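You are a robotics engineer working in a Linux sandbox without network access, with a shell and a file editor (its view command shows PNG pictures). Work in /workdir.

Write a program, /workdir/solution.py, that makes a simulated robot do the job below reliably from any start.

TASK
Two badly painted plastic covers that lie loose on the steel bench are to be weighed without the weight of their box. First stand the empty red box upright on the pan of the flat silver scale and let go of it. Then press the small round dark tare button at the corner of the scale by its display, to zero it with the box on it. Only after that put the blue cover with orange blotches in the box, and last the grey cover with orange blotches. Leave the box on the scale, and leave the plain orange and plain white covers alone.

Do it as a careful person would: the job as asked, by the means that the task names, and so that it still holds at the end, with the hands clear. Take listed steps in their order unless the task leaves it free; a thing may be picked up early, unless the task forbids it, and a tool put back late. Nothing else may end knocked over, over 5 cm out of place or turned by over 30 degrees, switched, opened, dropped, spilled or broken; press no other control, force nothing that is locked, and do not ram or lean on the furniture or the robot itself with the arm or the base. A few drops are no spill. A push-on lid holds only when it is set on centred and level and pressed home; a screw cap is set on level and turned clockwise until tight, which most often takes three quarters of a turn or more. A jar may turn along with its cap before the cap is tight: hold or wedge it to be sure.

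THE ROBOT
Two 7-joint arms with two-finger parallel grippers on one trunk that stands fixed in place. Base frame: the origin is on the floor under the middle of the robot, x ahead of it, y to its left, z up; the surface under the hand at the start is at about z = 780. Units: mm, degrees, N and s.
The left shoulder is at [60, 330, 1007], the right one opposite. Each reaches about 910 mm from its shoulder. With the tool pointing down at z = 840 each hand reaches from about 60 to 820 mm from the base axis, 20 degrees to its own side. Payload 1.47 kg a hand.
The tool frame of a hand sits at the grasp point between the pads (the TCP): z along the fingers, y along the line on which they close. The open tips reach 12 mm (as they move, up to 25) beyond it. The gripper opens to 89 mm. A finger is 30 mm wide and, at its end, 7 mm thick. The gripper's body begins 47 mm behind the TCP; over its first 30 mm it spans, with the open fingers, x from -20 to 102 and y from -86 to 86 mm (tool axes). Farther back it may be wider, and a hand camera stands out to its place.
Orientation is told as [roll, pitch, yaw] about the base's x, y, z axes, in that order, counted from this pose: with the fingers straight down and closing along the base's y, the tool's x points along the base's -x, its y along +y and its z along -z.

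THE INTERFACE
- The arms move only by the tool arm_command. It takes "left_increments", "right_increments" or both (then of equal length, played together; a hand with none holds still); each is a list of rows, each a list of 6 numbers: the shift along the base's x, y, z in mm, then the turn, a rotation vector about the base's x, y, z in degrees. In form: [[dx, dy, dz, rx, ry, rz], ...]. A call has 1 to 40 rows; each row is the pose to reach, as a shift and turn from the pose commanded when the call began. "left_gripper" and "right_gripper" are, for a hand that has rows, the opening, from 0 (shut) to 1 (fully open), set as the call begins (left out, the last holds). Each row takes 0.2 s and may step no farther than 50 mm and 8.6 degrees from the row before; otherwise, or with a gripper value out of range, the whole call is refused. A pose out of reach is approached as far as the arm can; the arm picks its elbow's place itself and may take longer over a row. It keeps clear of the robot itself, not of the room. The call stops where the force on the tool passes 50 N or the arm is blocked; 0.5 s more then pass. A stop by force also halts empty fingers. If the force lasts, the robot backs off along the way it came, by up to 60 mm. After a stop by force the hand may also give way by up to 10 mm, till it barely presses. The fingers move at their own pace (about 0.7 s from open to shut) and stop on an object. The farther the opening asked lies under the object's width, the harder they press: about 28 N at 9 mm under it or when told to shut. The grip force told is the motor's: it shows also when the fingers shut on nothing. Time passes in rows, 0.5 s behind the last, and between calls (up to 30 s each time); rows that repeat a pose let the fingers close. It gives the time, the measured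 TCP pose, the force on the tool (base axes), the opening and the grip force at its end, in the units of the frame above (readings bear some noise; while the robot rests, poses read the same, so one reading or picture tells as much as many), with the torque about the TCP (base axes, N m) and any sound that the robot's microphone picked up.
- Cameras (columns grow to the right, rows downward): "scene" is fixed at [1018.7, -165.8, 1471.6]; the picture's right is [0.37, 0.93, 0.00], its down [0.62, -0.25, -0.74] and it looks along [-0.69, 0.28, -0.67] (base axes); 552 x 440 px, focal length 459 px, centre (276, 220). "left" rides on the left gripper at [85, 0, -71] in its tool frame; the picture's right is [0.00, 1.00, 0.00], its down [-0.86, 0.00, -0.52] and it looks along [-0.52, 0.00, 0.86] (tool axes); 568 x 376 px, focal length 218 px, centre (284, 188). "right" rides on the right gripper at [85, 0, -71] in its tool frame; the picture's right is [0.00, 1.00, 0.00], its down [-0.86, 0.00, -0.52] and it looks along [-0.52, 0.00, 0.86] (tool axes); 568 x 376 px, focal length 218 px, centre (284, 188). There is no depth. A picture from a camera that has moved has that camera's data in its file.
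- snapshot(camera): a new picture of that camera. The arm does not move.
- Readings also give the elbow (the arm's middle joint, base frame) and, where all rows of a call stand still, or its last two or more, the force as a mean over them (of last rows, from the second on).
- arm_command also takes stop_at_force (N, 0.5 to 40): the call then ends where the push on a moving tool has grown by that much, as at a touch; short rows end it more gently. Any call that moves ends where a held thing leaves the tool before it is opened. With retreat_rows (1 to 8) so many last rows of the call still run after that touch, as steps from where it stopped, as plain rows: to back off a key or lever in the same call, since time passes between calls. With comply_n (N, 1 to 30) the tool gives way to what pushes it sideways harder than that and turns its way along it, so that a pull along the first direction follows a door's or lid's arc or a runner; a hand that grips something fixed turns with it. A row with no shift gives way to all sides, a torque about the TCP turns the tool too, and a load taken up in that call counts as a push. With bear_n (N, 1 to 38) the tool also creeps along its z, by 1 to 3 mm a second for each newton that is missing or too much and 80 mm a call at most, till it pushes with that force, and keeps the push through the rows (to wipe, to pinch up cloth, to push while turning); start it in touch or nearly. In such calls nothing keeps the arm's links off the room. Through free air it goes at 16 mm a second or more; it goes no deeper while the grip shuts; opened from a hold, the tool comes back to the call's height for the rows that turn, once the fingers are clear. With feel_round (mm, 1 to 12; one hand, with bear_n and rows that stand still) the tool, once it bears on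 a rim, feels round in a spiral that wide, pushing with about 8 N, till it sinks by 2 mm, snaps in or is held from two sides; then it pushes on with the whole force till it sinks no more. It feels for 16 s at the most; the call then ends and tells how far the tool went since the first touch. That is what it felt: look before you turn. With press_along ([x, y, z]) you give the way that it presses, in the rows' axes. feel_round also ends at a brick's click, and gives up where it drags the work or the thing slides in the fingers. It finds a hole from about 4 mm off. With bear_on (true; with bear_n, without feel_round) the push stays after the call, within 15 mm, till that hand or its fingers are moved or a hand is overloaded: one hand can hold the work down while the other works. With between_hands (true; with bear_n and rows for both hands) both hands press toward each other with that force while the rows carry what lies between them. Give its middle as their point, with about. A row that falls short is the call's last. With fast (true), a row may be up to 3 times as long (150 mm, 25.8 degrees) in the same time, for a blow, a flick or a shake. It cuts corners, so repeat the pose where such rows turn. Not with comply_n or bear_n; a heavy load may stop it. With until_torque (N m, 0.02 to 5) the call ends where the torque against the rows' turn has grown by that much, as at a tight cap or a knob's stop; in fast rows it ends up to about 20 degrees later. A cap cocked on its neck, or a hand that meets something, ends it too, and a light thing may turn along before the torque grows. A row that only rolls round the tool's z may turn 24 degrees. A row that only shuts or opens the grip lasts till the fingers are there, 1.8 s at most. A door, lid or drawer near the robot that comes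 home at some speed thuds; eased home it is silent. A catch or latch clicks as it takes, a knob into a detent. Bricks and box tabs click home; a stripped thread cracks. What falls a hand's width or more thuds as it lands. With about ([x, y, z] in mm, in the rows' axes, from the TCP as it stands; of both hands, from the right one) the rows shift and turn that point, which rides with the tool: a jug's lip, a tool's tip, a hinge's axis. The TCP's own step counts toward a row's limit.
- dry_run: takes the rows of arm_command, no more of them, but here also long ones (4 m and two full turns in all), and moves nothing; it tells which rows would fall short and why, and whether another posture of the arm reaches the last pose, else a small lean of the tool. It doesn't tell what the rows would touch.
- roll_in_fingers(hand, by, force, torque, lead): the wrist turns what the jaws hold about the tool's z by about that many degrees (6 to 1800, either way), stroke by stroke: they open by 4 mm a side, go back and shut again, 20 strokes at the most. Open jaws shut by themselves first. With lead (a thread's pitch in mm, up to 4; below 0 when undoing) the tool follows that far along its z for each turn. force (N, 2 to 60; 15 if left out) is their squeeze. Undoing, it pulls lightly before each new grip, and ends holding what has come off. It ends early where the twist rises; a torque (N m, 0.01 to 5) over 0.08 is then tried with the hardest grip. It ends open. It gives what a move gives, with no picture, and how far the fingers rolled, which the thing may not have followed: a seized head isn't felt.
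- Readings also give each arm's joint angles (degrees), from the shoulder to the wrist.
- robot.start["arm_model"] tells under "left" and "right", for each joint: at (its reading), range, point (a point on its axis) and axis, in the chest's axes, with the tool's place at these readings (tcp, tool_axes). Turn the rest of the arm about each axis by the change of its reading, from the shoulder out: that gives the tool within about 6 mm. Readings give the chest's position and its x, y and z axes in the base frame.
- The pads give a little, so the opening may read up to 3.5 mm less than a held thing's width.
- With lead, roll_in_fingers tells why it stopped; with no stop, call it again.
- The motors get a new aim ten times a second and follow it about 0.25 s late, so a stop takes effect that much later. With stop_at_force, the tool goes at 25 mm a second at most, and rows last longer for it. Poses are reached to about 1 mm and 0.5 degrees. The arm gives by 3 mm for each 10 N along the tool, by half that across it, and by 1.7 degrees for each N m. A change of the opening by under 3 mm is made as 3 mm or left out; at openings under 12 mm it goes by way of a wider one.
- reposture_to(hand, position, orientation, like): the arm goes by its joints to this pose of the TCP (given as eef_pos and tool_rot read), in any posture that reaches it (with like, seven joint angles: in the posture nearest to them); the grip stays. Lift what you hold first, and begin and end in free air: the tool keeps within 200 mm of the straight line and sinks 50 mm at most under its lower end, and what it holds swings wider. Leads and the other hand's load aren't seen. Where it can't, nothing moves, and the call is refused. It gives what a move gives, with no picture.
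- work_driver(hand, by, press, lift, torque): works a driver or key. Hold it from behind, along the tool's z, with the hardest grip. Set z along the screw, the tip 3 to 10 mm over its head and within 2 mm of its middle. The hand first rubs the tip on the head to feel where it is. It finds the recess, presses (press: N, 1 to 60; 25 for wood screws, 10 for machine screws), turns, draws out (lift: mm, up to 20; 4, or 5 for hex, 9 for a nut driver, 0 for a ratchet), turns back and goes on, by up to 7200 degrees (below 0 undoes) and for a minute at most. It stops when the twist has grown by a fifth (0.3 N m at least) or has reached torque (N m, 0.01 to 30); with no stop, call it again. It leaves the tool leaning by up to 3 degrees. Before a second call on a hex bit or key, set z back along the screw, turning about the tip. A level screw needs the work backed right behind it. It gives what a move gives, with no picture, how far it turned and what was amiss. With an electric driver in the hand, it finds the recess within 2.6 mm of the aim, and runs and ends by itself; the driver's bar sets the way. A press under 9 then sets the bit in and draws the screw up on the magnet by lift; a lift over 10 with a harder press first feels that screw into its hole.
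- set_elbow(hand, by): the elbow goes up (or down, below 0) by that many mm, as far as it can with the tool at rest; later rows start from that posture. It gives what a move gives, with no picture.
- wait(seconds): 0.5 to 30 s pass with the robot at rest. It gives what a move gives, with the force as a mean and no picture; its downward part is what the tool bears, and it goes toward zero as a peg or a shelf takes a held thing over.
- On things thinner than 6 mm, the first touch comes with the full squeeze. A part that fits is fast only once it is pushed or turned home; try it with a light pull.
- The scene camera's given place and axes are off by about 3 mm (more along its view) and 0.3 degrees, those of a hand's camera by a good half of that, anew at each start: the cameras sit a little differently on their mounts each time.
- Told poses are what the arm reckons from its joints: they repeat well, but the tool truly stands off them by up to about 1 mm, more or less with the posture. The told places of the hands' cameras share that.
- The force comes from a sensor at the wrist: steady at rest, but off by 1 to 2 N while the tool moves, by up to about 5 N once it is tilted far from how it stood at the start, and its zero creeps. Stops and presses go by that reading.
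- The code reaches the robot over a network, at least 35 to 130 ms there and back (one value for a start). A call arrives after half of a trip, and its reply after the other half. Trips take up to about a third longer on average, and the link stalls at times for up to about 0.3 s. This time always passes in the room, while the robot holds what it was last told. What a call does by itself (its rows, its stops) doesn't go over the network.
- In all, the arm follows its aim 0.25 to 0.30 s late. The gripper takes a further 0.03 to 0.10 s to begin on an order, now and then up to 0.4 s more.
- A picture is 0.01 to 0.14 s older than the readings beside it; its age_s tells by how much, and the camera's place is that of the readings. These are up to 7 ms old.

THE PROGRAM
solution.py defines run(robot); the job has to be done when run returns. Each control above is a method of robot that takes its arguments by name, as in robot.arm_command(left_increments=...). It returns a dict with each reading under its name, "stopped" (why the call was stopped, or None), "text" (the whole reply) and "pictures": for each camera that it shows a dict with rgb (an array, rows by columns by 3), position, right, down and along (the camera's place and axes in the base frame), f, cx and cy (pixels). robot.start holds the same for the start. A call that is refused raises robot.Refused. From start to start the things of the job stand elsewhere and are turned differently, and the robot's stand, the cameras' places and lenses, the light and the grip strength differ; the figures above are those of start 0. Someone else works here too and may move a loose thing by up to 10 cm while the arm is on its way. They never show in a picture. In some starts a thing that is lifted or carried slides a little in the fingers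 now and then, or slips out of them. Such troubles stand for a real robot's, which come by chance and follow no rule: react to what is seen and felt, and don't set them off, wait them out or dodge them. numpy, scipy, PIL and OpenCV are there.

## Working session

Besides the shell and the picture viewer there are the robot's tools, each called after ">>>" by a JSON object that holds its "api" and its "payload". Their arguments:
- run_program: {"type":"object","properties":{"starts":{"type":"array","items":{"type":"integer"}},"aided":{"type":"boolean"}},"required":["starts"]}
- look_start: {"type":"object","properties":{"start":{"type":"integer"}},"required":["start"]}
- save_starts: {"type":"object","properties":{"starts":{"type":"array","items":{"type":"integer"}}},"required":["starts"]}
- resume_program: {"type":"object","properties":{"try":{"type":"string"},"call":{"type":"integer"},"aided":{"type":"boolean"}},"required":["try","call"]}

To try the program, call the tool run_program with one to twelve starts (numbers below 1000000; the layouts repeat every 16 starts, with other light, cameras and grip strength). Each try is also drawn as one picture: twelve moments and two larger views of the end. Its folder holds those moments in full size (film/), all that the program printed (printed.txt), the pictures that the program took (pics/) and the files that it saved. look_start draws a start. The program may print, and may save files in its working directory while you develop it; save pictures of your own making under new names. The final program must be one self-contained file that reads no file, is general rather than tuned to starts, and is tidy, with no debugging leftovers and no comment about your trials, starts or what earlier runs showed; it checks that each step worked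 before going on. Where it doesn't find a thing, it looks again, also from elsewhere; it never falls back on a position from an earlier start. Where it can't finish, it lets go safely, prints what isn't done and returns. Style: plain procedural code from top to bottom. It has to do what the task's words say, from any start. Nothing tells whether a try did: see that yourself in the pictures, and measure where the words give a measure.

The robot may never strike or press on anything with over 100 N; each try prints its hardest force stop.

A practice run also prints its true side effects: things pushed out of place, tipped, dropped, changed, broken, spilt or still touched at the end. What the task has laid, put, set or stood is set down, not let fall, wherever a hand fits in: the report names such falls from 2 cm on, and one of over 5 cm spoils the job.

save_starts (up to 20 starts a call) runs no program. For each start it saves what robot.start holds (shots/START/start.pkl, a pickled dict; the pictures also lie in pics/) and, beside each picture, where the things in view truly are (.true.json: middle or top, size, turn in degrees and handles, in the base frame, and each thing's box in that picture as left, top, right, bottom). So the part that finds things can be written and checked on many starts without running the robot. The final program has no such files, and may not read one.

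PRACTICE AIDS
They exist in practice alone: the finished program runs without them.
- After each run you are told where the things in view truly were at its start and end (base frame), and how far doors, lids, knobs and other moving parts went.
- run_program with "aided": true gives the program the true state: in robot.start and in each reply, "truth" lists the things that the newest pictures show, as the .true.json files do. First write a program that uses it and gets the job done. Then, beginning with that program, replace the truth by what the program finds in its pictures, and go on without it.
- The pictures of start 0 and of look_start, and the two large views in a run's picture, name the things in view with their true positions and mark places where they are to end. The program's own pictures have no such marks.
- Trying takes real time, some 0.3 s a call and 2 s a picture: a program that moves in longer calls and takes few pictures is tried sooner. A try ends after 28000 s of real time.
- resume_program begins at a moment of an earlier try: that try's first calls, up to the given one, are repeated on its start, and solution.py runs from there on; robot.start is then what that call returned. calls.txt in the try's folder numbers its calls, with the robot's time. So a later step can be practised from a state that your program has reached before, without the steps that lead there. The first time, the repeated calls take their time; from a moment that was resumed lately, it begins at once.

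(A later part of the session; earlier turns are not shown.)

```bash
cd /workdir; sed -n 1,460p dev/main.py
```

```text
"""Weigh two badly painted covers in the red box: box on the scale, tare, blue cover, grey cover.

Units are mm and degrees. A pose is the array [x, y, z, yaw]. That of the box or a cover is the
middle of its foot and the heading of its long side; that of the scale is the middle of its pan,
heading away from the display; that of a tool is its TCP, with the fingers straight down.
The right hand does the job. The left one only brings it what lies beyond its reach.
"""
import cv2
import numpy as np
from scipy import ndimage
from scipy.spatial.transform import Rotation

BENCH_Z = 780.0
PAN_Z = BENCH_Z + 18.0
BOX_HALF, BOX_HEIGHT, BOX_WALL, BOX_FLOOR = np.array([85.0, 62.5]), 55.0, 3.5, 4.0
COVER_HALF, COVER_HEIGHT = np.array([36.0, 12.5]), 31.0

# Places on the scale, from the middle of its pan.
SCALE_MIDDLE, SCALE_HALF = np.array([-18.0, 0.0]), np.array([110.0, 85.0])
BUTTON = np.array([-104.0, -55.0, 3.0])
DISPLAY, DISPLAY_HALF = np.array([-104.0, 0.0, 0.5]), np.array([12.0, 30.0])
ZERO = np.array([-101.5, 8.5, 0.5])     # where a single digit stands on the display
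DBG = []

# Corner points whose hull is a thing's outline.
BOX_SHAPE = np.array([[sx * (BOX_HALF[0] - a - inset), sy * (BOX_HALF[1] - b - inset), z]
                      for sx in (-1, 1) for sy in (-1, 1) for a, b in ((0, 5), (5, 0))
                      for z, inset in ((0, 2), (BOX_HEIGHT, 0))])
COVER_SHAPE = np.array([[sx * COVER_HALF[0], sy * y, z] for sx in (-1, 1) for sy in (-1, 1)
                        for y, z in ((12.5, 0), (12.5, 19), (9, 27), (3, COVER_HEIGHT))])

FULL_OPENING = 89.0
TIP = 25.0              # how far the nearly shut fingertips reach beyond the TCP
REACH = 697.0           # from the shoulder's axis, with the tool straight down
WRIST_RANGE = 155.0     # usable turn of the last joint, to either side
HOVER = 115.0           # the TCP's height over a thing's foot, to look at it
CARRY = 45.0            # a carried thing's foot over the bench
SAFE_Z = BENCH_Z + HOVER
TRIES = 8
PARK = {"left": (260.0, 520.0, 1100.0), "right": (320.0, -400.0, 1060.0)}
LOOKOUTS = [("right", (400, -20, 1060, -15)), ("right", (520, 20, 1000, -70)), ("left", (370, 230, 1060, 20)),
            ("left", (540, 250, 1010, 60)), ("right", (290, -60, 1040, -60)), ("right", (480, -280, 1040, -30))]
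NAMES = {"scale": "scale", "box": "red box", "blue": "blue cover", "grey": "grey cover"}

now = {}          # the newest readings
known = {}        # "scale", "box", "blue", "grey" -> the pose at which it was last seen
bench_grey = {}   # camera -> the colour of the bare bench in its pictures


# ---------------------------------------------------------------- geometry

def wrap(angle, period=360.0):
    return (angle + period / 2) % period - period / 2


def apart(a, b):
    return np.linalg.norm(np.subtract(a[:2], b[:2]))


def at_height(pose, z):
    return np.array([pose[0], pose[1], z, pose[3]])


def turned(points, angle):
    """Points turned about z."""
    points = np.array(points, float)
    c, s = np.cos(np.radians(angle)), np.sin(np.radians(angle))
    points[..., :2] = points[..., :2] @ np.array([[c, s], [-s, c]])
    return points


def to_base(frame, local):
    """Points (2 or 3 numbers each) or a pose, given in the frame of a pose, in the base frame."""
    local = turned(local, frame[3])
    return local + frame[:local.shape[-1]]


def to_local(frame, points):
    points = np.asarray(points, float)
    return turned(points - frame[:points.shape[-1]], -frame[3])


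def grid(xs, ys, z=0.0):
    x, y = np.meshgrid(xs, ys, indexing="ij")
    return np.stack([x, y, np.full(x.shape, z)], axis=-1)


def ring(radius):
    angles = np.linspace(0, 2 * np.pi, 16, endpoint=False)
    return radius * np.stack([np.cos(angles), np.sin(angles), 0 * angles], axis=-1)


def border(half):
    """Points along the sides of a rectangle about the origin."""
    square = grid(np.linspace(-1, 1, 25), np.linspace(-1, 1, 25))[..., :2]
    return square[np.abs(square).max(axis=-1) == 1] * half


def outside_by(points, half):
    """How far points lie outside a rectangle about the origin; negative inside."""
    excess = np.abs(np.asarray(points)[..., :2]) - half
    return np.linalg.norm(np.maximum(excess, 0), axis=-1) + np.minimum(excess.max(axis=-1), 0)


def climb(score, pose, step):
    """The pose nearby with the best score, and that score: a pattern search in x, y and yaw."""
    moves = np.array([[1, 0, 0, 0], [0, 1, 0, 0], [0.7, 0.7, 0, 0], [0.7, -0.7, 0, 0], [0, 0, 0, 1]])
    best = score(pose)
    while step > 0.3:
        improved = False
        for shift in step * np.vstack([moves, -moves]):
            value = score(pose + shift)
            if value > best:
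                pose, best, improved = pose + shift, value, True
        if not improved:
            step /= 2
    return pose, best


def in_box(place):
    return "box" in known and outside_by(to_local(known["box"], place[:2]), BOX_HALF) < -11


def level_under(kind, place):
    """The height of what a thing rests on at that place."""
    if kind != "box" and in_box(place):
        return known["box"][2] + BOX_FLOOR
    if "scale" in known and outside_by(to_local(known["scale"], place[:2]) - SCALE_MIDDLE, SCALE_HALF) < 0:
        return PAN_Z
    return BENCH_Z


# ---------------------------------------------------------------- seeing

def project(view, points):
    """The array indices (column, row) at which points of the base frame show."""
    offset = np.asarray(points, float) - view["position"]
    zoom = view["f"] / np.maximum(offset @ view["along"], 1.0)
    return np.stack([view["cx"] - 0.5 + zoom * (offset @ view["right"]),
                     view["cy"] - 0.5 + zoom * (offset @ view["down"])], axis=-1)


def back_project(view, mask, z):
    """Where the rays through a mask's pixels meet the level z."""
    rays = (view["along"] + np.outer((columns + 0.5 - view["cx"]) / view["f"], view["right"])
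            + np.outer((rows + 0.5 - view["cy"]) / view["f"], view["down"]))
    return (view["position"] + rays * ((z - view["position"][2]) / np.minimum(rays[:, 2:], -1e-3)))[:, :2]


def sample(view, name, points):
    """One of a view's maps at points of the base frame; 0 beyond the picture."""
    pixels = project(view, points)
    return ndimage.map_coordinates(view[name], [pixels[..., 1], pixels[..., 0]], np.float32, order=1)


def grow(mask, pixels):
    return cv2.dilate(mask.astype(np.uint8), np.ones((2 * pixels + 1,) * 2, np.uint8)) > 0


def without_specks(mask):
    return cv2.morphologyEx(mask.astype(np.uint8), cv2.MORPH_OPEN, np.ones((3, 3), np.uint8)) > 0


def make_view(camera, picture):
    """A picture with its colour maps, all taken against the grey of the bench."""
    rgb = cv2.GaussianBlur(picture["rgb"].astype(np.float32), (0, 0), 0.6) + 4
    if camera not in bench_grey:
        high, low = rgb.max(axis=2), rgb.min(axis=2)
        bench_grey[camera] = np.median(rgb[(low > 70) & (high < 235) & (high < 1.35 * low)], axis=0)
    r, light, b = np.moveaxis(np.log(rgb / bench_grey[camera]), 2, 0)
    redness, blueness = r - light, b - light
    magenta = redness + blueness
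    red = (redness > 0.5) & (redness + 2 * blueness > 0.5) & (r > -1.3)
    clear = red | (np.maximum(r, np.maximum(light, b)) > -0.8)      # not hidden by the black fingers
    if camera != "scene":
        clear[int(0.9 * len(clear)):] = False                       # nor by the gripper's body
    orange = clear & ~red & (redness > 0.36) & (blueness < -0.15) & (magenta > 0.1)
    yellow = clear & ~red & ~orange & (blueness < -0.4)
    pale = clear & ~grow(red | orange | yellow, 1)
    pink = pale & (magenta > 0.07) & (redness > 0.07)
    return dict(
        picture, light=light, clear=clear, red=red & clear, orange=orange, yellow=yellow, pink=pink,
        blue=pale & (blueness > 0.09) & (blueness < 0.6),
        blotch=pink & (redness - blueness > 0.2) & (blueness < -0.035) & (light > -0.7),
        green=(magenta < -0.07) & (redness < 0.04) & (blueness < -0.03) & (blueness > -0.3) & (light > -0.5),
        bare=clear & (np.abs(redness) < 0.12) & (np.abs(blueness) < 0.09) & (np.abs(light) < 0.45))


def look(robot, camera):
    return make_view(camera, robot.snapshot(camera=camera)["pictures"][camera])


def silhouette(view, shape, pose):
    """The window of the picture round a shape at a pose, its mask there, and its whole area."""
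    hull = cv2.convexHull(project(view, to_base(pose, shape)).astype(np.float32))[:, 0]
    size = np.array(view["clear"].shape[::-1])
    low = np.clip(hull.min(axis=0) - 8, 0, size - 1).astype(int)
    high = np.clip(hull.max(axis=0) + 9, low + 1, size).astype(int)
    mask = np.zeros((high - low)[::-1], np.uint8)
    cv2.fillConvexPoly(mask, np.round(np.clip(hull - low, -4000, 4000) * 16).astype(np.int32), 1, shift=4)
    return np.s_[low[1]:high[1], low[0]:high[0]], mask > 0, max(cv2.contourArea(hull), 1.0)


def fit_shape(view, kind, evidence, middle, z, guess):
    """The pose near a place at which a thing's outline holds the most evidence; in doubt, that near the guess.

    Its foot is at z, or with z None on whatever lies under it."""
    def score(pose):
        window, mask, _ = silhouette(view, BOX_SHAPE if kind == "box" else COVER_SHAPE, pose)
        return evidence[window][mask].sum()

    foot = level_under(kind, middle) if z is None else z
    starts = sorted((np.array([*middle, foot, yaw]) for yaw in range(0, 180, 15)), key=score)
    pose, best = max((climb(score, start, 8.0) for start in starts[-3:]), key=lambda fit: fit[1])
    if z is None and level_under(kind, pose) != foot:
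        pose, best = climb(score, at_height(pose, level_under(kind, pose)), 4.0)
    if guess is not None and apart(guess, middle) < (100 if kind == "box" else 30):
        near, value = climb(score, at_height(guess, level_under(kind, guess) if z is None else z), 4.0)
        if value > 0.98 * best and (z is not None or near[2] == level_under(kind, near)):
            return near
    return pose


def blobs(view, mask, z, least, most):
    """The mask's connected parts over the bench that are of a fitting size on the level z, with their middles."""
    count, labels, stats, _ = cv2.connectedComponentsWithStats(mask.astype(np.uint8))
    for label in range(1, count):
        if stats[label, cv2.CC_STAT_AREA] >= 25:
            middle, size, _ = cv2.minAreaRect(back_project(view, labels == label, z).astype(np.float32))
            if least < max(size) < most and 100 < middle[0] < 900 and abs(middle[1]) < 750:
                yield labels == label, np.array(middle)


def spot_box(view, z, guess):
    """Yield (pose, merit) for what looks like the red box."""
    for blob, middle in blobs(view, grow(view["red"], 2), (z or BENCH_Z) + BOX_HEIGHT / 2, 90, 420):
        filled = np.zeros(blob.shape, np.uint8)
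        cv2.fillConvexPoly(filled, cv2.convexHull(cv2.findNonZero((blob & view["red"]).astype(np.uint8))), 1)
        evidence = np.where(filled, 1.0, -1.0 * view["clear"])
        pose = fit_shape(view, "box", evidence, middle, z, guess)
        window, mask, area = silhouette(view, BOX_SHAPE, pose)
        inside = np.count_nonzero(filled[window][mask])
        overlap = inside / (np.count_nonzero(filled) + np.count_nonzero(evidence[window][mask] < 0))
        expected = guess is not None and apart(guess, pose) < 20 and abs(wrap(guess[3] - pose[3], 180)) < 15
        if overlap > 0.75 and inside > (0.25 if expected else 0.7) * area:
            yield pose, overlap * min(1.0, inside / area)


def spot_cover(view, colour, z, guess):
    """Yield (pose, merit) for what looks like the blue or the grey cover with orange blotches."""
    paint = view["blue"] if colour == "blue" else view["blotch"]
    other = (view["red"] | view["orange"] | view["yellow"] | view["blue"] | view["blotch"]) & ~paint
    evidence = np.select([paint, other, view["pink"], view["clear"]], [1.0, -1.0, 0.3, -0.4])
    for _, middle in blobs(view, grow(without_specks(paint), 3), (z or BENCH_Z) + COVER_HEIGHT / 2, 20, 170):
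        pose = fit_shape(view, colour, evidence, middle, z, guess)
        window, mask, area = silhouette(view, COVER_SHAPE, pose)
        if np.count_nonzero(mask & view["clear"][window]) < 0.55 * area:
            continue
        inner, around = mask & view["clear"][window], grow(mask, 6) & ~grow(mask, 2)
        fill = (evidence[window][inner] > 0).mean()
        spill = (paint | view["orange"] | view["yellow"])[window][around].mean()
        if z is None and not in_box(pose):
            spill += 0.7 * view["red"][window][around].mean()       # the label on the box's wall looks pink
        if (fill - spill > 0.45 and paint[window][inner].mean() > 0.15 and view["pink"][window][inner].mean() > 0.15
                and view["orange"][window][inner].mean() < 0.12):
            yield pose, (fill - spill) * min(1.0, np.count_nonzero(inner) / area)


def scale_marks(view, pose):
    """How much darker than their surroundings the button is at this pose, and how much greener the display."""
    disc = sample(view, "light", to_base(pose, BUTTON + np.vstack([ring(6.0), ring(8.0)])))
    around = sample(view, "light", to_base(pose, BUTTON + np.vstack([ring(11.5), ring(14.0)])))
    patch = grid(np.linspace(-17, 17, 18), np.linspace(-35, 35, 36))
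    within = outside_by(patch, DISPLAY_HALF) < 0
    green = sample(view, "green", to_base(pose, DISPLAY + patch))
    return around.mean() - around.std() / 2 - disc.mean(), green[within].mean() - green[~within].mean()


def spot_scale(view):
    """Yield (pose, merit) for what looks like the scale: a dark round button beside a green display."""
    def scale_at(display):
        return to_base(display, [-DISPLAY[0], -DISPLAY[1], 0, 0])

    def score(display):
        dark, green = scale_marks(view, scale_at(display))
        return min(dark, 1.2) + 2 * green

    for _, middle in blobs(view, grow(view["green"], 1), PAN_Z, 40, 90):
        start = max((np.array([*middle, PAN_Z, yaw]) for yaw in range(-180, 180, 6)), key=score)
        pose = scale_at(climb(score, start, 4.0)[0])
        dark, green = scale_marks(view, pose)
        if dark > 0.18 and green > 0.45:
            yield pose, green


def spot(view, kind, held=None):
    """All sightings of a thing as (pose, merit): at rest, or in the hand at about the pose held."""
    if kind == "scale":
        return list(spot_scale(view))
    z, guess = (None, known.get(kind)) if held is None else (held[2], held)
    return list(spot_box(view, z, guess) if kind == "box" else spot_cover(view, kind, z, guess))


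def see(views, kind):
    """Note where the views show a thing at rest, trusting a good and near sighting most. False if they don't."""
    hits = [(merit - np.linalg.norm(view["position"] - pose[:3]) / 4000, pose)
            for view in views for pose, merit in spot(view, kind)]
    if hits:
        known[kind] = max(hits, key=lambda hit: hit[0])[1]
    return bool(hits)


def reads_zero(view):
    """Whether the display shows zero: a ring, hollow in its middle, with no other sign before it."""
    def light_at(points):
        return sample(view, "light", to_base(known["scale"], ZERO + points))

    oval = ring(1.0) * [6.8, 4.0, 0]
    shift = min(grid(np.arange(-2, 2.1, 0.5), np.arange(-2, 2.1, 0.5)).reshape(-1, 3),
                key=lambda shift: light_at(oval + shift).mean())
    before = light_at(grid(np.arange(-5, 5.1), np.arange(8.5, 18)) + shift)
    stroke = light_at(oval + shift)
    contrast = light_at(oval * [1, 2.1, 1] + shift)[[3, 4, 5, 11, 12, 13]].mean() - stroke.mean()
    hollow = light_at(shift[None])[0] - stroke[[4, 12]].mean()
    unevenness = (np.median(before) - before.min())
    DBG.append((contrast, hollow / contrast, unevenness / contrast, stroke.std() / contrast))
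    return contrast > 0.1 and hollow > 0.15 * contrast and unevenness < 0.5 * contrast and stroke.std() < 0.45 * contrast


def clutter(view, kind):
    """Bench places taken by other things than this one: the low ones and the tall ones."""
    others = np.ones(view["clear"].shape, bool)
    window, mask, _ = silhouette(view, BOX_SHAPE if kind == "box" else COVER_SHAPE, known[kind])
    others[window] = ~grow(mask, 5)
    covers = without_specks(view["orange"] | view["blue"] | view["blotch"])
    low = [back_project(view, covers & others, BENCH_Z + 20)[::5]]
    tall = [back_project(view, without_specks(view["yellow"]) & others, BENCH_Z + 40)[::5]]
    if kind != "box":
        tall.append(to_base(known["box"], border(BOX_HALF - BOX_WALL * in_box(known[kind]))))
        if known[kind][2] < PAN_Z:
            low.append(to_base(known["scale"], SCALE_MIDDLE + border(SCALE_HALF)))
    return np.vstack(low), np.vstack(tall)


# ---------------------------------------------------------------- moving

def tool_pose(hand):
    return np.array([*now[hand + "_eef_pos"], now[hand + "_tool_rot"][2]])


def shoulder(hand):
    return np.add(now["arm_model"][hand]["point"][0], now["chest position"])[:2]


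def bearing(hand, place):
    """The direction from a hand's shoulder to a place."""
    x, y = place[:2] - shoulder(hand)
    return np.degrees(np.arctan2(y, x))


def wrist(hand, pose):
    """About how far the last joint stands from the middle of its range at a tool pose."""
    return wrap(pose[3] - bearing(hand, pose) - 180)


def wrist_now(hand):
    joint = now[hand + "_joint angles"][6] * (1 if hand == "left" else -1)
    return joint + wrap(wrist(hand, tool_pose(hand)) - joint)


def turn_to(hand, goal):
    """The turn that leads to a tool pose without passing the last joint's stop."""
    return bearing(hand, goal) - bearing(hand, tool_pose(hand)) + wrist(hand, goal) - wrist_now(hand)


def in_reach(hand, pose, margin=0.0):
    return apart(pose, shoulder(hand)) < REACH - margin and abs(wrist(hand, pose)) < WRIST_RANGE


def command(robot, hand, rows, opening=None, **options):
    """Send rows to one hand. Returns why the call was stopped, or None."""
    if opening is not None:
        options[hand + "_gripper"] = opening / FULL_OPENING
    now.update(robot.arm_command(**{hand + "_increments": np.asarray(rows, float).tolist()}, **options))
    return now["stopped"]


def set_fingers(robot, hand, opening):
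    command(robot, hand, np.zeros((4, 6)), opening)


def move(robot, hand, goal, step=30.0, opening=None, force=None):
    """Move in a straight line, step mm a row on average; with force, only until a touch. True if it got there."""
    options = {} if force is None else {"stop_at_force": force}
    while True:
        start = tool_pose(hand)
        change = np.array([*(goal[:3] - start[:3]), turn_to(hand, goal)])
        count = int(max(np.linalg.norm(change[:3]) / step, abs(change[3]) / 5.5)) + 1
        shares = np.linspace(0, 1, min(count, 30) + 1)[1:]
        if force is None:
            shares = shares ** 2 * (3 - 2 * shares)
        poses = start + np.outer(shares * len(shares) / count, change)
        attitude = Rotation.from_euler("xyz", now[hand + "_tool_rot"], degrees=True)
        turns = Rotation.from_euler("z", poses[:, 3:], degrees=True) * attitude.inv()
        stopped = command(robot, hand, np.hstack([poses[:, :3] - start[:3], turns.as_rotvec(degrees=True)]),
                          opening, **options)
        error = tool_pose(hand) - poses[-1]
        if stopped or np.linalg.norm(error[:3]) > 6 or abs(wrap(error[3])) > 4:
            return False
        if count <= 30:
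            return True


def rise(robot, hand, z=SAFE_Z):
    if tool_pose(hand)[2] < z - 3:
        move(robot, hand, at_height(tool_pose(hand), z), step=20)


def park(robot, hand):
    place = np.array(PARK[hand])
    if apart(tool_pose(hand), place) > 20:
        rise(robot, hand)
        move(robot, hand, np.array([*place, bearing(hand, place) + 180 + np.clip(wrist_now(hand), -140, 140)]))


def travel(robot, hand, goal, opening=None):
    """Take an empty hand to a pose, above all that is on the bench and with the other hand out of the way."""
    park(robot, "left" if hand == "right" else "right")
    rise(robot, hand)
    if move(robot, hand, goal, opening=opening) or move(robot, hand, goal):
        return True
    rise(robot, hand, SAFE_Z + 100)
    try:
        now.update(robot.reposture_to(hand=hand, position=[*goal[:2].tolist(), max(goal[2], SAFE_Z + 70)],
                                      orientation=[0.0, 0.0, float(wrap(goal[3]))]))
    except robot.Refused:
        return False
    return move(robot, hand, goal)


def find(robot, kind, hand="right"):
    """Note where a thing is: look from here, then from above its last place, then from all over the bench."""
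    if see([look(robot, hand), look(robot, "scene")], kind):
        return
    lookouts = list(LOOKOUTS)
    if kind in known:
        place = known[kind][:2]
        side = "right" if apart(place, shoulder("right")) < REACH - 50 else "left"
        lookouts = [(side, (*place, SAFE_Z + 80, bearing(side, place) + turn)) for turn in (-45, -150)] + lookouts
    for side, pose in lookouts:
        travel(robot, side, np.array(pose, float), FULL_OPENING)
        if see([look(robot, side), look(robot, "scene")], kind):
            return
    raise RuntimeError(f"the {NAMES[kind]} is nowhere to be seen")


# ---------------------------------------------------------------- picking up and setting down

def finger_room(tool, opening, low, tall):
```

```bash
cd /workdir; sed -n 460,840p dev/main.py
```

```text
def finger_room(tool, opening, low, tall):
    """The gap between the fingers at a tool pose and low and tall things; the fingers thicken upward."""
    gaps = [outside_by(to_local(tool, points), np.array([15.0, opening / 2 + thickness]))
            for points, thickness in ((low, 11.0), (tall, 24.0))]
    return np.concatenate(gaps).min(initial=99.0)


def grips(kind):
    """The ways to hold a thing: the tool's pose in its frame, the opening to come with, and a penalty."""
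    if kind == "box":
        x, y = BOX_HALF - BOX_WALL / 2
        walls = [(0, y, 0, 0), (0, -y, 0, 0), (x, 0, 90, 6), (-x, 0, 90, 6)]
        return [(np.array([a, b, BOX_HEIGHT - 7, yaw + flip]), opening, penalty + (40 - opening) / 6)
                for a, b, yaw, penalty in walls for flip in (0, 180) for opening in (40, 26)]
    return [(np.array([along, 0, TIP + 5, flip]), opening, abs(along) / 6 + (54 - opening) / 6)
            for along in (0, 8, -8, 16, -16) for flip in (0, 180) for opening in (54, 46, 38)]


def box_on_pan(grip):
    """The box's pose on the pan, lying across the scale and turned so that this grip is best placed."""
    poses = [to_base(known["scale"], [0, 0, 0, yaw]) for yaw in (90, -90)]
    return min(poses, key=lambda pose: to_local(known["scale"], to_base(pose, grip))[0]
               + 200 * (not in_reach("right", to_base(pose, grip))))


def choose_grip(hand, kind, low, tall, failed):
    """The best grip in reach as (grip, opening), or None. failed lists tool poses that did not work."""
    choices = []
    for grip, opening, penalty in grips(kind):
        tool = to_base(known[kind], grip)
        if not in_reach(hand, tool):
            continue
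        penalty += abs(turn_to(hand, tool)) / 120 + max(0.0, abs(wrist(hand, tool)) - 125) / 5
        penalty += 4 * sum(apart(tool, bad) < 6 and abs(wrap(tool[3] - bad[3])) < 20 for bad in failed)
        if kind == "box" and hand == "right":
            end = to_base(box_on_pan(grip), grip)
            penalty += abs(turn_to(hand, end) - turn_to(hand, tool)) / 40 + 20 * (not in_reach(hand, end))
            penalty += abs(wrist(hand, end) - 70) / 100
        choices.append((min(finger_room(tool, opening, low, tall), 8.0) - penalty, grip, opening))
    return max(choices, key=lambda choice: choice[0])[1:] if choices else None


def hand_for(kind):
    """The right hand if it reaches the thing, else the left."""
    for hand in ("right", "left"):
        if any(in_reach(hand, to_base(known[kind], grip), 4) for grip, _, penalty in grips(kind)
               if kind == "box" or penalty == 0):
            return hand
    raise RuntimeError(f"the {NAMES[kind]} is out of reach")


def holds(hand, kind):
    return (1.0 < now[hand + "_grip_width"] < 12) if kind == "box" else (20 < now[hand + "_grip_width"] < 37)


def pick_up(robot, hand, kind, failed):
    """Close the fingers on a thing, following it if it has moved. Returns the grip and the tall things near, or None."""
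    low = tall = np.zeros((0, 2))
    for visit in range(5):
        choice = choose_grip(hand, kind, low, tall, failed)
        if choice is None:
            return None
        grip, opening = choice
        tool = to_base(known[kind], grip)
        hover = at_height(tool, known[kind][2] + HOVER)
        if visit and apart(tool, tool_pose(hand)) < 20 and abs(turn_to(hand, tool)) < 15:
            break
        if not travel(robot, hand, hover, opening):
            failed.append(tool)
            return None
        view = look(robot, hand)
        if not see([view], kind):
            return None
        low, tall = clutter(view, kind)
    else:
        return None

    move(robot, hand, at_height(tool, hover[2] - 12), opening=opening)
    if not move(robot, hand, tool, step=4, force=4):
        short = tool_pose(hand)[2] - tool[2]
        if short > 8:
            failed.append(tool)
            return None
        move(robot, hand, at_height(tool_pose(hand), tool[2] + short + 3))
    expected = known[kind]
    if (not see([look(robot, hand)], kind) or apart(known[kind], expected) > 12
            or abs(wrap(known[kind][3] - expected[3], 180)) > 15):
        failed.append(tool)
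        return None
    set_fingers(robot, hand, 0 if kind == "box" else 14)
    if not holds(hand, kind):
        failed.append(tool)
        set_fingers(robot, hand, opening)
        return None
    return np.array([*grip[:2], tool_pose(hand)[2] - expected[2], grip[3]]), tall


def held_pose(hand, grip):
    """The pose of the thing that a hand holds with this grip."""
    yaw = tool_pose(hand)[3] - grip[3]
    return np.array([*(tool_pose(hand)[:3] - turned(grip[:3], yaw)), yaw])


def carry(robot, hand, kind, grip, poses):
    """Take a held thing through poses. False if it is lost or held up on the way."""
    return all(move(robot, hand, to_base(pose, grip), step=18) and holds(hand, kind) for pose in poses)


def grip_as_seen(view, hand, kind, grip):
    """The grip, corrected by how far the held thing has slid along the fingers' pads."""
    held = held_pose(hand, grip)
    slides = [to_local(held, pose) for pose, _ in spot(view, kind, held)]
    slides = [slide for slide in slides if np.linalg.norm(slide[:2]) < 35 and abs(wrap(slide[3], 180)) < 15]
    if not slides:
        return grip
    along = turned([1.0, 0, 0, 0], grip[3])
    return grip - along * (slides[0] @ along)


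def let_go(robot, hand, kind, floor):
    """Lower a held thing until it rests, at the TCP height floor at the latest, open the fingers and rise."""
    if holds(hand, kind):
        for force in (2.5, 4.0):
            if not holds(hand, kind) or move(robot, hand, at_height(tool_pose(hand), floor), step=2.5, force=force):
                break
    set_fingers(robot, hand, 26 if kind == "box" else max(now[hand + "_grip_width"], 25) + 13)
    rise(robot, hand, max(SAFE_Z, tool_pose(hand)[2] + 70))


def put_down_here(robot, hand, kind):
    """End a carry that failed: set down what the hand may still hold, and get clear."""
    known[kind] = at_height(tool_pose(hand), BENCH_Z) if kind not in known else known[kind]
    if holds(hand, kind):
        let_go(robot, hand, kind, BENCH_Z + TIP)
    rise(robot, hand, SAFE_Z + 50)


def free_place(robot, kind):
    """A bare place on the bench for a thing, well within the reach of both hands."""
    places = grid(np.arange(200, 620, 5.0), np.arange(-300, 300, 5.0), BENCH_Z)
    bare = np.zeros(places.shape[:2], bool)
    for lookout in ((400, 60, 1060, 20), (330, -20, 1060, 0)):
        travel(robot, "left", np.array(lookout, float), FULL_OPENING)
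        bare |= sample(look(robot, "left"), "bare", places) > 0.5
        bare &= outside_by(to_local(known["scale"], places[..., :2]) - SCALE_MIDDLE, SCALE_HALF) > 0
        room = 5 * ndimage.distance_transform_edt(np.pad(~without_specks(~bare), 1))[1:-1, 1:-1]
        for hand in PARK:
            room[np.linalg.norm(places[..., :2] - shoulder(hand), axis=-1) > REACH - 110] = 0
        need = np.linalg.norm(BOX_HALF if kind == "box" else COVER_HALF) + 8
        if room.max() > need:
            merit = np.minimum(room, need + 45) - np.linalg.norm(places[..., :2] - known[kind][:2], axis=-1) / 20
            return places[np.unravel_index(np.where(room > need, merit, -99).argmax(), room.shape)]
    raise RuntimeError(f"there is no free place to pass the {NAMES[kind]} over")


def passes_near(points, start, end, radius):
    line = np.linspace(start[:2], end[:2], 30)
    return bool(len(points)) and np.linalg.norm(points[:, None] - line, axis=-1).min() < radius


def bring_over(robot, kind, failed):
    """Move a thing with the left hand to where the right one reaches it."""
    place = free_place(robot, kind)
    picked = pick_up(robot, "left", kind, failed)
    if picked is None:
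        return
    grip, tall = picked
    start = held_pose("left", grip)
    end = np.array([*place, start[3]])
    twist = wrist_now("left") + bearing("left", tool_pose("left")) - bearing("left", to_base(end, grip))
    end[3] += np.clip(twist, -140, 140) - twist
    z = max(BENCH_Z + CARRY, start[2] + 20)
    if passes_near(tall, start, end, 40):
        z = PAN_Z + BOX_HEIGHT + 20
    if carry(robot, "left", kind, grip, [at_height(start, z), at_height(end, z), at_height(end, BENCH_Z + 22)]):
        let_go(robot, "left", kind, BENCH_Z + grip[2] - 8)
        known[kind] = end
    else:
        put_down_here(robot, "left", kind)


# ---------------------------------------------------------------- the steps of the job

def look_at_scale(robot):
    """Look at the display and the button from close by, and note the scale's pose. Returns the view."""
    for lookout in ([-115, -25, 135, -20], [-104, -40, 110, -90], [-70, 0, 170, -45], [-115, -25, 135, -20]):
        travel(robot, "right", to_base(known["scale"], lookout), FULL_OPENING)
        view = look(robot, "right")
        if see([view], "scale"):
            return view
        find(robot, "scale")
    raise RuntimeError("the scale's button can't be made out")


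def look_in_box(robot):
    """Look into the box from above, and note its pose. Returns the view."""
    for _ in range(3):
        place = known["box"][:2]
        hand = "right" if apart(place, shoulder("right")) < REACH - 30 else "left"
        yaw = bearing(hand, place) - (35 if hand == "right" else -35)
        travel(robot, hand, np.array([*place, PAN_Z + 165, yaw]), FULL_OPENING)
        view = look(robot, hand)
        if see([view], "box") and apart(known["box"], place) < 40:
            return view
        find(robot, "box", hand)
    raise RuntimeError("the red box can't be made out")


def box_stands_on_pan():
    box = to_local(known["scale"], known["box"])
    return np.linalg.norm(box[:2]) < 12 and abs(wrap(box[3] - 90, 180)) < 10


def carry_box_to_pan(robot, grip):
    """Take the held box out to the front, turn it there, bring it over the pan and set it down."""
    scale, start = known["scale"], held_pose("right", grip)
    z = max(BENCH_Z + CARRY, start[2] + 20)
    end = box_on_pan(grip)
    u, v = to_local(scale, start[:2])
    way = [start, end]
    if apart(start, end) > 60 or abs(wrap(end[3] - start[3])) > 25:
        way[1:1] = [np.array([*to_base(scale, [min(u, -90), v]), z, start[3]]),
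                    np.array([*to_base(scale, [-90, 0.4 * v]), z, end[3]])]
    if not carry(robot, "right", "box", grip, [at_height(pose, z) for pose in way]):
        return put_down_here(robot, "right", "box")
    view = look(robot, "right")
    see([view], "scale")
    grip = grip_as_seen(view, "right", "box", grip)
    end = box_on_pan(grip)
    if not carry(robot, "right", "box", grip, [at_height(end, z)]):
        return put_down_here(robot, "right", "box")
    let_go(robot, "right", "box", PAN_Z + grip[2] - 8)
    known["box"] = end


def stand_box_on_scale(robot):
    failed = []
    for _ in range(TRIES):
        if apart(known["box"], known["scale"]) < 40:
            look_in_box(robot)
            if box_stands_on_pan():
                return
        hand = hand_for("box")
        if hand == "left":
            bring_over(robot, "box", failed)
        else:
            picked = pick_up(robot, hand, "box", failed)
            if picked is not None:
                carry_box_to_pan(robot, picked[0])
        rise(robot, hand)
        find(robot, "box", hand)
    raise RuntimeError("the red box doesn't come to stand on the pan")


def over_button(height, yaw=-25.0):
    """The tool's pose with the shut fingertips that high over the tare button."""
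    return to_base(known["scale"], [*BUTTON + [0, 0, TIP + height], yaw])


def tare(robot):
    """Press the tare button with shut fingers, harder each time, until the display shows zero."""
    for force in (6, 10, 16, 25, 38):
        look_at_scale(robot)
        if not travel(robot, "right", over_button(70), 0) or not see([look(robot, "right")], "scale"):
            continue
        if move(robot, "right", over_button(70)) and move(robot, "right", over_button(8), step=4, force=4):
            move(robot, "right", over_button(-6 - 0.4 * force), step=1, force=force)
        move(robot, "right", at_height(tool_pose("right"), over_button(60)[2]))
        for yaw in (-25, -90, -55):
            now.update(robot.wait(seconds=2.0))
            move(robot, "right", over_button(60, yaw))
            view = look(robot, "right")
            if see([view], "scale") and reads_zero(view):
                return
    raise RuntimeError("the scale doesn't show zero")


def place_in_box(colour, grip, opening):
    """The pose in the box for the held cover that leaves it and the opening fingers room."""
    box, other = known["box"], known.get("grey" if colour == "blue" else "blue")
    tall = to_base(box, border(BOX_HALF - BOX_WALL))
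    low = to_base(other, border(COVER_HALF + 2)) if other is not None and in_box(other) else np.zeros((0, 2))
    frame = np.array([*box[:2], box[2] + BOX_FLOOR, box[3] - 90 + 180 * (abs(wrap(box[3] - 90)) > 90)])
    wish = np.array([0, -29 if colour == "blue" else 29, 0, -20])
    choices = []
    for x, y, _ in grid(np.arange(-24, 25, 6), np.arange(-47, 48, 6)).reshape(-1, 3):
        for yaw in range(-170, 11, 15):
            pose = to_base(frame, [x, y, 0, yaw - grip[3]])
            tool = to_base(pose, grip)
            if in_reach("right", tool):
                room = min(finger_room(tool, opening, low, tall),
                           outside_by(to_local(pose, np.vstack([low, tall])), COVER_HALF).min())
                choices.append((min(room, 10) - (apart((x, y), wish) + abs(yaw - wish[3])) / 50, pose))
    return max(choices, key=lambda choice: choice[0])[1] if choices else None


def carry_cover_to_box(robot, colour, grip, tall):
    """Take the held cover low over the bench to the box, lift it over the rim and set it down inside."""
    opening = now["right_grip_width"] + 13
    start, end = held_pose("right", grip), place_in_box(colour, grip, opening)
    over = known["box"][2] + BOX_HEIGHT + 22
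    if end is None:
        return put_down_here(robot, "right", colour)
    line = np.linspace(start[:2], end[:2], 60)
    front = line[np.argmax(outside_by(to_local(known["box"], line), BOX_HALF) < 75)]
    way = [at_height(start, over), at_height(end, over)]
    if apart(front, start) > 30 and not passes_near(tall, start, front, 55):
        beside = np.array([*front, BENCH_Z + CARRY, end[3]])
        way[:1] = [at_height(start, beside[2]), beside, at_height(beside, over)]
    if not carry(robot, "right", colour, grip, way):
        return put_down_here(robot, "right", colour)
    view = look(robot, "right")
    grip = grip_as_seen(view, "right", colour, grip)
    see([view], "box")
    end = place_in_box(colour, grip, opening)
    if end is None or not carry(robot, "right", colour, grip, [at_height(end, over)]):
        return put_down_here(robot, "right", colour)
    let_go(robot, "right", colour, end[2] + grip[2] - 8)
    known[colour] = end


def lies_in_box(view, colour):
    return see([view], colour) and in_box(known[colour])


def put_cover_in_box(robot, colour):
    failed = []
    for _ in range(TRIES):
        if colour not in known:
            find(robot, colour)
        if in_box(known[colour]):
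            if lies_in_box(look_in_box(robot), colour):
                return
            find(robot, colour)
        hand = hand_for(colour)
        if hand == "left":
            bring_over(robot, colour, failed)
        else:
            picked = pick_up(robot, hand, colour, failed)
            if picked is not None:
                carry_cover_to_box(robot, colour, *picked)
        rise(robot, hand)
        find(robot, colour, hand)
    raise RuntimeError(f"the {NAMES[colour]} doesn't come to lie in the box")


def run(robot):
    for store in (now, known, bench_grey):
        store.clear()
    now.update(robot.start)
    to_do = ["stand the red box on the scale", "tare the scale", "put the blue cover in the box",
             "put the grey cover in the box"]
    try:
        views = [make_view(camera, picture) for camera, picture in robot.start["pictures"].items()]
        for kind in NAMES:
            see(views, kind)
        for kind in ("scale", "box"):
            if kind not in known:
                find(robot, kind)
        look_at_scale(robot)

        stand_box_on_scale(robot)
        print("done:", to_do.pop(0))
        tare(robot)
        print("done:", to_do.pop(0))
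        put_cover_in_box(robot, "blue")
        print("done:", to_do.pop(0))
        put_cover_in_box(robot, "grey")
        print("done:", to_do.pop(0))
    except (RuntimeError, robot.Refused) as trouble:
        print(f"Stopped: {trouble}. Not done: {'; '.join(to_do)}.")
    for hand in PARK:
        park(robot, hand)
```

>>> {"api": "run_program", "payload": {"starts": [13], "aided": true}}

```text
start 13: the program ran to its end; ended at 133 s after 78 calls; force stops 0; side effects: none; picture: runs/007_start13/film.png
truly, at the start (base frame, mm): red reject box middle [534.0, 139.0, 807.0], turned -21.0 degrees; parts scale pan top [628.0, -90.0, 798.0], turned -90.0 degrees; parts scale tare button middle [524.0, -145.0, 799.0], slid to -0.0 (shut 0.0, open 2.0); scrapped cover middle [356.0, 126.0, 795.0], turned -41.0 degrees; scrapped cover middle [269.0, 98.0, 795.0], turned 39.0 degrees; parts scale middle [610.0, -90.0, 789.0], turned -90.0 degrees; loose bench cover middle [535.0, 330.0, 795.0], turned -10.0 degrees; tray ticket middle [550.0, -300.0, 780.0], turned -86.0 degrees; rubber stamp middle [670.0, -260.0, 819.0], turned -90.0 degrees
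truly, at the end (base frame, mm): red reject box middle [626.0, -93.0, 825.0], turned -90.0 degrees; parts scale pan top [628.0, -90.0, 798.0], turned -90.0 degrees; parts scale tare button middle [524.0, -145.0, 799.0], slid to -0.0 (shut 0.0, open 2.0); scrapped cover middle [608.0, -114.0, 817.0], turned -21.0 degrees; scrapped cover middle [622.0, -62.0, 817.0], turned 160.0 degrees; marker pen middle [570.0, -430.0, 789.0], turned -20.0 degrees; tray ticket middle [550.0, -300.0, 780.0], turned -86.0 degrees; masking tape middle [570.0, -560.0, 792.0], turned -90.0 degrees; loose bench cover middle [530.0, 450.0, 795.0], turned -65.0 degrees; loose bench cover middle [535.0, 570.0, 795.0], turned -96.0 degrees; loose bench cover middle [535.0, 330.0, 795.0], turned -10.0 degrees
truly, parts that move: parts scale tare button slides from 0 (shut) to 2 (open) mm: -0 at the start, -0 to 1.4 on the way, -0 at the end; stop button slides from 0 (shut) to 5 (open) mm: -0 at the start, -0 to -0 on the way, -0 at the end; zero button slides from 0 (shut) to 5 (open) mm: -0 at the start, -0 to -0 on the way, -0 at the end; speed dial turns from -90 (shut) to 90 (open) degrees: 0 at the start, 0 to 0 on the way, 0 at the end; start button slides from 0 (shut) to 5 (open) mm: -0 at the start, -0 to -0 on the way, -0 at the end; emergency stop slides from 0 (shut) to 8 (open) mm: 0 at the start, 0 to 0 on the way, 0 at the end; main switch turns from 0 (shut) to 90 (open) degrees: 90 at the start, 90 to 90 on the way, 90 at the end
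done: stand the red box on the scale
done: tare the scale
done: put the blue cover in the box
done: put the grey cover in the box
```

```bash
cd /workdir; cat runs/007_start13/log.txt | cut -c1-220
```

```text
[   0.0]   see scale [627.9, -89.4, 798.0, 0.0] 
[   0.0]   see box [535.8, 138.1, 780.0, 159.0] 
[   0.0]   see blue [357.1, 129.6, 780.0, 137.0] 
[   0.0]   see grey [271.2, 97.2, 780.0, 39.5] 
[   5.1]   cmd left 16 [260.1, 520.0, 1100.2, 83.6] w 88.8 Fz -0.6 j7 -102.0  
[   7.3]   cmd right 8 [513.3, -114.5, 932.5, -20.0] w 88.8 Fz 0.2 j7 -138.0  
[   7.3]   look 1 right look_at_scale
[   7.3]   see scale [626.6, -92.2, 798.0, -0.5] err 2.6 -0.5 tilt None z None
[   7.3] > pick_up right box []
[   9.5]   cmd right 7 [513.6, 81.7, 895.2, -20.6] w 40.0 Fz -0.2 j7 -124.0  
[   9.5]   look 2 right pick_up
[   9.5]   see box [532.8, 139.1, 780.0, 159.0] err 1.2 0.0 tilt 0 z [780.0, 835.0]
[  10.5]   cmd right 1 [511.2, 81.8, 883.4, -21.4] w 40.0 Fz 0.0 j7 -123.3  
[  13.9]   cmd right 14 [511.2, 82.9, 827.7, -20.9] w 40.0 Fz 0.1 j7 -125.1 {'stop_at_force': 4} 
[  13.9]   look 3 right pick_up
[  13.9]   see box [531.8, 137.6, 780.0, 159.5] err 2.5 0.5 tilt 0 z [780.0, 835.0]
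[  16.0]   cmd right 4 [511.1, 82.9, 828.0, -20.9] w 2.8 Fz 0.1 j7 -125.1  
[  16.0] < pick_up [[0.0, 60.8, 48.0, 180.0], 'arr(1012, 2)']
[  17.2]   cmd right 3 [510.4, 82.5, 873.0, -20.9] w 2.8 Fz -1.4 j7 -123.8  
[  18.1]   cmd right 1 [511.7, 83.2, 872.1, -20.9] w 2.8 Fz -1.1 j7 -124.1  
[  21.3]   cmd right 13 [476.7, 1.8, 873.4, -90.6] w 2.8 Fz -1.2 j7 -61.6  
[  23.5]   cmd right 8 [565.5, -92.1, 872.8, -90.5] w 2.8 Fz -1.3 j7 -77.1  
[  23.5]   look 4 right carry_box_to_pan
[  23.5]   see scale [625.1, -92.4, 798.0, -0.5] err 3.8 -0.5 tilt None z None
[  23.5] > grip_as_seen view right box [0.0, 60.8, 48.0, 180.0]
[  23.5] < grip_as_seen [0.9, 60.8, 48.0, 180.0]
[  24.6]   cmd right 1 [564.5, -90.6, 873.5, -90.5] w 2.8 Fz -1.2 j7 -76.8  
[  24.6] > let_go right box 838.0
[  28.0]   cmd right 15 [565.6, -90.8, 846.1, -90.5] w 2.8 Fz 0.0 j7 -78.1 {'stop_at_force': 2.5} !!stopped in row 14 (right hand): the force on the tool changed by as much as was asked; the commanded pose now lies on th
[  29.2]   cmd right 4 [565.0, -90.7, 845.7, -90.5] w 2.8 Fz 0.3 j7 -78.0 {'stop_at_force': 4.0} !!stopped in row 3 (right hand): the force on the tool changed by as much as was asked; the commanded pose now lies on the 
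[  30.9]   cmd right 4 [565.0, -90.7, 845.8, -90.5] w 26.0 Fz -0.1 j7 -78.0  
[  32.3]   cmd right 4 [564.2, -91.5, 915.6, -90.5] w 26.0 Fz -0.6 j7 -74.7  
[  32.3] < let_go None
[  32.3] > find box right
[  32.3]   look 5 right find
[  32.3]   look 6 scene find
[  32.3]   see box [625.5, -93.3, 798.0, 89.5] err 0.6 -0.5 tilt 0 z [798.0, 853.0]
[  32.3] < find None
[  36.4]   cmd right 15 [625.9, -92.6, 963.5, -12.3] w 88.8 Fz -0.3 j7 -152.2  
[  36.4]   look 7 right look_in_box
[  36.4]   see box [624.3, -93.5, 798.0, 89.5] err 1.8 -0.5 tilt 0 z [798.0, 853.0]
[  36.4] > tare
[  39.0]   cmd right 5 [511.1, -117.0, 932.9, -20.4] w 88.8 Fz -0.2 j7 -137.3  
[  39.0]   look 8 right look_at_scale
[  39.0]   see scale [626.8, -91.6, 798.0, -0.5] err 2.0 -0.5 tilt None z None
[  40.9]   cmd right 2 [521.8, -144.4, 896.1, -25.6] w 0.0 Fz 0.0 j7 -136.9  
[  40.9]   look 9 right tare
[  40.9]   see scale [627.3, -91.8, 798.0, -0.5] err 1.9 -0.5 tilt None z None
[  41.9]   cmd right 1 [522.6, -146.1, 896.2, -25.5] w 0.0 Fz -0.1 j7 -137.1  
[  45.7]   cmd right 16 [522.6, -146.0, 833.8, -25.5] w 0.0 Fz -0.2 j7 -140.6 {'stop_at_force': 4} 
[  49.4]   cmd right 17 [523.1, -145.6, 823.8, -25.5] w 0.0 Fz 2.1 j7 -141.1 {'stop_at_force': 6} !!heard: click | stopped in row 15 (right hand): the force on the tool changed by as much as was asked; the commanded pose
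[  50.6]   cmd right 3 [522.2, -146.1, 885.1, -25.5] w 0.0 Fz -0.6 j7 -137.7  
[  54.0]   cmd right 1 [522.3, -145.3, 886.2, -25.5] w 0.0 Fz -0.1 j7 -137.6  
[  54.0]   look 10 right tare
[  54.0]   see scale [626.8, -90.4, 798.0, 0.0] err 1.3 0.0 tilt None z None
[  54.0] > reads_zero view
[  54.0] < reads_zero True
[  54.0] < tare None
[  54.0] > pick_up right blue []
[  55.0]   cmd right 1 [522.0, -145.8, 895.2, -25.5] w 0.0 Fz -0.1 j7 -137.1  
[  58.6]   cmd right 11 [358.0, 127.9, 894.7, -42.9] w 54.0 Fz -0.2 j7 -84.3  
[  58.6]   look 11 right pick_up
[  58.6]   see blue [357.6, 123.1, 780.0, 139.0] err 3.3 0.0 tilt 0 z [780.0, 811.0]
[  59.8]   cmd right 1 [357.4, 123.6, 883.6, -41.0] w 54.0 Fz 0.0 j7 -86.2  
[  64.2]   cmd right 19 [357.9, 123.1, 809.7, -41.0] w 54.0 Fz 0.0 j7 -87.4 {'stop_at_force': 4} 
[  64.2]   look 12 right pick_up
[  64.2]   see blue [357.8, 122.4, 780.0, 139.0] err 4.0 0.0 tilt 0 z [780.0, 811.0]
[  66.1]   cmd right 4 [357.8, 123.1, 809.7, -41.0] w 24.8 Fz 0.0 j7 -87.4  
[  66.1] < pick_up [[0.0, 0.0, 29.7, 180.0], 'arr(608, 2)']
[  66.1] > place_in_box blue [0.0, 0.0, 29.7, 180.0] 37.8
[  66.1] < place_in_box [624.1, -116.5, 802.0, -200.5]
[  67.5]   cmd right 3 [357.6, 123.0, 854.7, -41.0] w 24.8 Fz -0.2 j7 -86.7  
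[  70.4]   cmd right 11 [493.1, 1.8, 854.4, -20.5] w 24.8 Fz -0.3 j7 -127.0  
[  71.6]   cmd right 3 [493.3, 1.3, 904.7, -20.6] w 24.8 Fz -0.4 j7 -126.2  
[  75.0]   cmd right 10 [623.6, -116.5, 904.3, -20.5] w 24.8 Fz 0.0 j7 -145.2  
[  75.0]   look 13 right carry_cover_to_box
[  75.0] > grip_as_seen view right blue [0.0, 0.0, 29.7, 180.0]
[  75.0] < grip_as_seen [15.2, -0.0, 29.7, 180.0]
[  75.0]   see box [624.8, -92.5, 798.0, 89.0] err 1.3 -1.0 tilt 0 z [798.0, 853.0]
[  75.0] > place_in_box blue [15.2, -0.0, 29.7, 180.0] 37.8
[  75.0] < place_in_box [624.2, -121.5, 802.0, -201.0]
[  76.4]   cmd right 1 [610.1, -116.4, 904.7, -21.1] w 24.8 Fz -0.3 j7 -144.7  
[  76.4] > let_go right blue 823.7
[  83.0]   cmd right 30 [610.0, -115.7, 831.7, -21.0] w 24.8 Fz 1.1 j7 -145.8 {'stop_at_force': 2.5} 
[  84.2]   cmd right 4 [610.3, -115.6, 831.7, -21.0] w 24.8 Fz 0.5 j7 -145.4 {'stop_at_force': 2.5} !!stopped in row 3 (right hand): the force on the tool changed by as much as was asked; the commanded pose now lies on t
[  85.3]   cmd right 4 [610.0, -115.4, 831.6, -21.0] w 24.4 Fz 0.3 j7 -145.5 {'stop_at_force': 4.0} !!stopped in row 3 (right hand): the force on the tool changed by as much as was asked; the commanded pose now lies on t
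[  87.0]   cmd right 4 [610.2, -115.4, 831.7, -21.0] w 37.6 Fz -0.1 j7 -145.5  
[  88.4]   cmd right 4 [609.5, -116.4, 901.8, -21.0] w 37.6 Fz -0.3 j7 -143.7  
[  88.4] < let_go None
[  88.4] > find blue right
[  88.4]   look 14 right find
[  88.4]   look 15 scene find
[  88.4]   see blue [614.7, -118.0, 802.0, -201.0] err 7.9 0.0 tilt 0 z [802.0, 833.0]
[  88.4] < find None
[  90.2]   cmd right 3 [625.4, -92.6, 962.8, -12.2] w 88.8 Fz 0.1 j7 -150.0  
[  90.2]   look 16 right look_in_box
[  90.2]   see box [624.3, -93.4, 798.0, 89.5] err 1.7 -0.5 tilt 0 z [798.0, 853.0]
[  90.2]   see blue [611.4, -116.7, 802.0, -201.5] err 4.4 -0.5 tilt 0 z [802.0, 833.0]
[  90.2] > pick_up right grey []
[  95.8]   cmd right 24 [271.0, 98.0, 895.0, -140.5] w 54.0 Fz 0.0 j7 22.7  
[  95.8]   look 17 right pick_up
[  95.8]   see grey [262.9, 93.9, 780.0, 39.0] err 7.4 0.0 tilt 0 z [780.0, 811.0]
[  96.8]   cmd right 1 [263.2, 93.6, 883.5, -141.0] w 54.0 Fz -0.4 j7 24.5  
[ 101.2]   cmd right 19 [262.7, 93.9, 809.3, -141.0] w 54.0 Fz 0.1 j7 20.9 {'stop_at_force': 4} 
[ 101.2]   look 18 right pick_up
[ 101.2]   see grey [261.5, 92.5, 780.0, 39.5] err 9.3 0.5 tilt 0 z [780.0, 811.0]
[ 103.2]   cmd right 4 [262.6, 93.9, 809.5, -141.0] w 24.8 Fz 0.1 j7 20.9  
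[ 103.2] < pick_up [[0.0, 0.0, 29.5, 180.0], 'arr(96, 2)']
[ 103.2] > place_in_box grey [0.0, 0.0, 29.5, 180.0] 37.8
[ 103.2] < place_in_box [636.5, -68.5, 802.0, -200.5]
[ 104.7]   cmd right 3 [262.8, 93.2, 854.7, -141.1] w 24.8 Fz -0.3 j7 23.1  
[ 109.7]   cmd right 22 [490.8, -4.1, 854.2, -20.5] w 24.8 Fz -0.1 j7 -125.7  
[ 110.9]   cmd right 3 [490.8, -5.6, 904.5, -20.5] w 24.8 Fz -0.3 j7 -124.9  
[ 113.3]   cmd right 9 [636.4, -68.9, 904.2, -20.6] w 24.8 Fz -0.1 j7 -139.3  
[ 113.3]   look 19 right carry_cover_to_box
[ 113.3] > grip_as_seen view right grey [0.0, 0.0, 29.5, 180.0]
[ 113.3] < grip_as_seen [6.4, -0.0, 29.5, 180.0]
[ 113.3]   see box [622.9, -93.9, 798.0, 89.5] err 3.3 -0.5 tilt 0 z [798.0, 853.0]
[ 113.3] > place_in_box grey [6.4, -0.0, 29.5, 180.0] 37.8
[ 113.3] < place_in_box [635.1, -69.0, 802.0, -200.5]
[ 114.7]   cmd right 1 [629.3, -66.5, 905.0, -20.1] w 24.8 Fz 0.1 j7 -139.4  
[ 114.7] > let_go right grey 823.5
[ 121.3]   cmd right 30 [629.3, -66.0, 831.9, -20.1] w 24.8 Fz 2.0 j7 -140.7 {'stop_at_force': 2.5} 
[ 122.4]   cmd right 4 [629.5, -66.3, 832.0, -20.1] w 24.8 Fz 0.7 j7 -140.7 {'stop_at_force': 2.5} !!stopped in row 3 (right hand): the force on the tool changed by as much as was asked; the commanded pose now lies on th
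[ 123.7]   cmd right 4 [629.4, -65.6, 831.9, -20.1] w 24.8 Fz 0.4 j7 -140.5 {'stop_at_force': 4.0} !!stopped in row 4 (right hand): the force on the tool changed by as much as was asked; the commanded pose now lies on th
[ 125.4]   cmd right 4 [629.7, -65.7, 831.9, -20.1] w 37.6 Fz 0.1 j7 -140.5  
[ 126.9]   cmd right 4 [628.6, -66.7, 901.5, -20.1] w 37.6 Fz -0.3 j7 -139.4  
[ 126.9] < let_go None
[ 126.9] > find grey right
[ 126.9]   look 20 right find
[ 126.9]   look 21 scene find
[ 126.9]   see grey [624.2, -64.1, 802.0, -200.0] err 3.0 0.0 tilt 0 z [802.0, 833.0]
[ 126.9] < find None
[ 128.6]   cmd right 3 [623.2, -93.3, 963.3, -12.4] w 88.8 Fz 0.1 j7 -148.0  
[ 128.6]   look 22 right look_in_box
[ 128.6]   see box [624.4, -94.4, 798.0, 89.5] err 2.2 -0.5 tilt 0 z [798.0, 853.0]
[ 128.6]   see grey [626.5, -63.4, 802.0, -200.5] err 4.7 -0.5 tilt 0 z [802.0, 833.0]
[ 132.5]   cmd right 15 [319.6, -400.2, 1060.0, -55.0] w 88.8 Fz 0.0 j7 -122.8  
```

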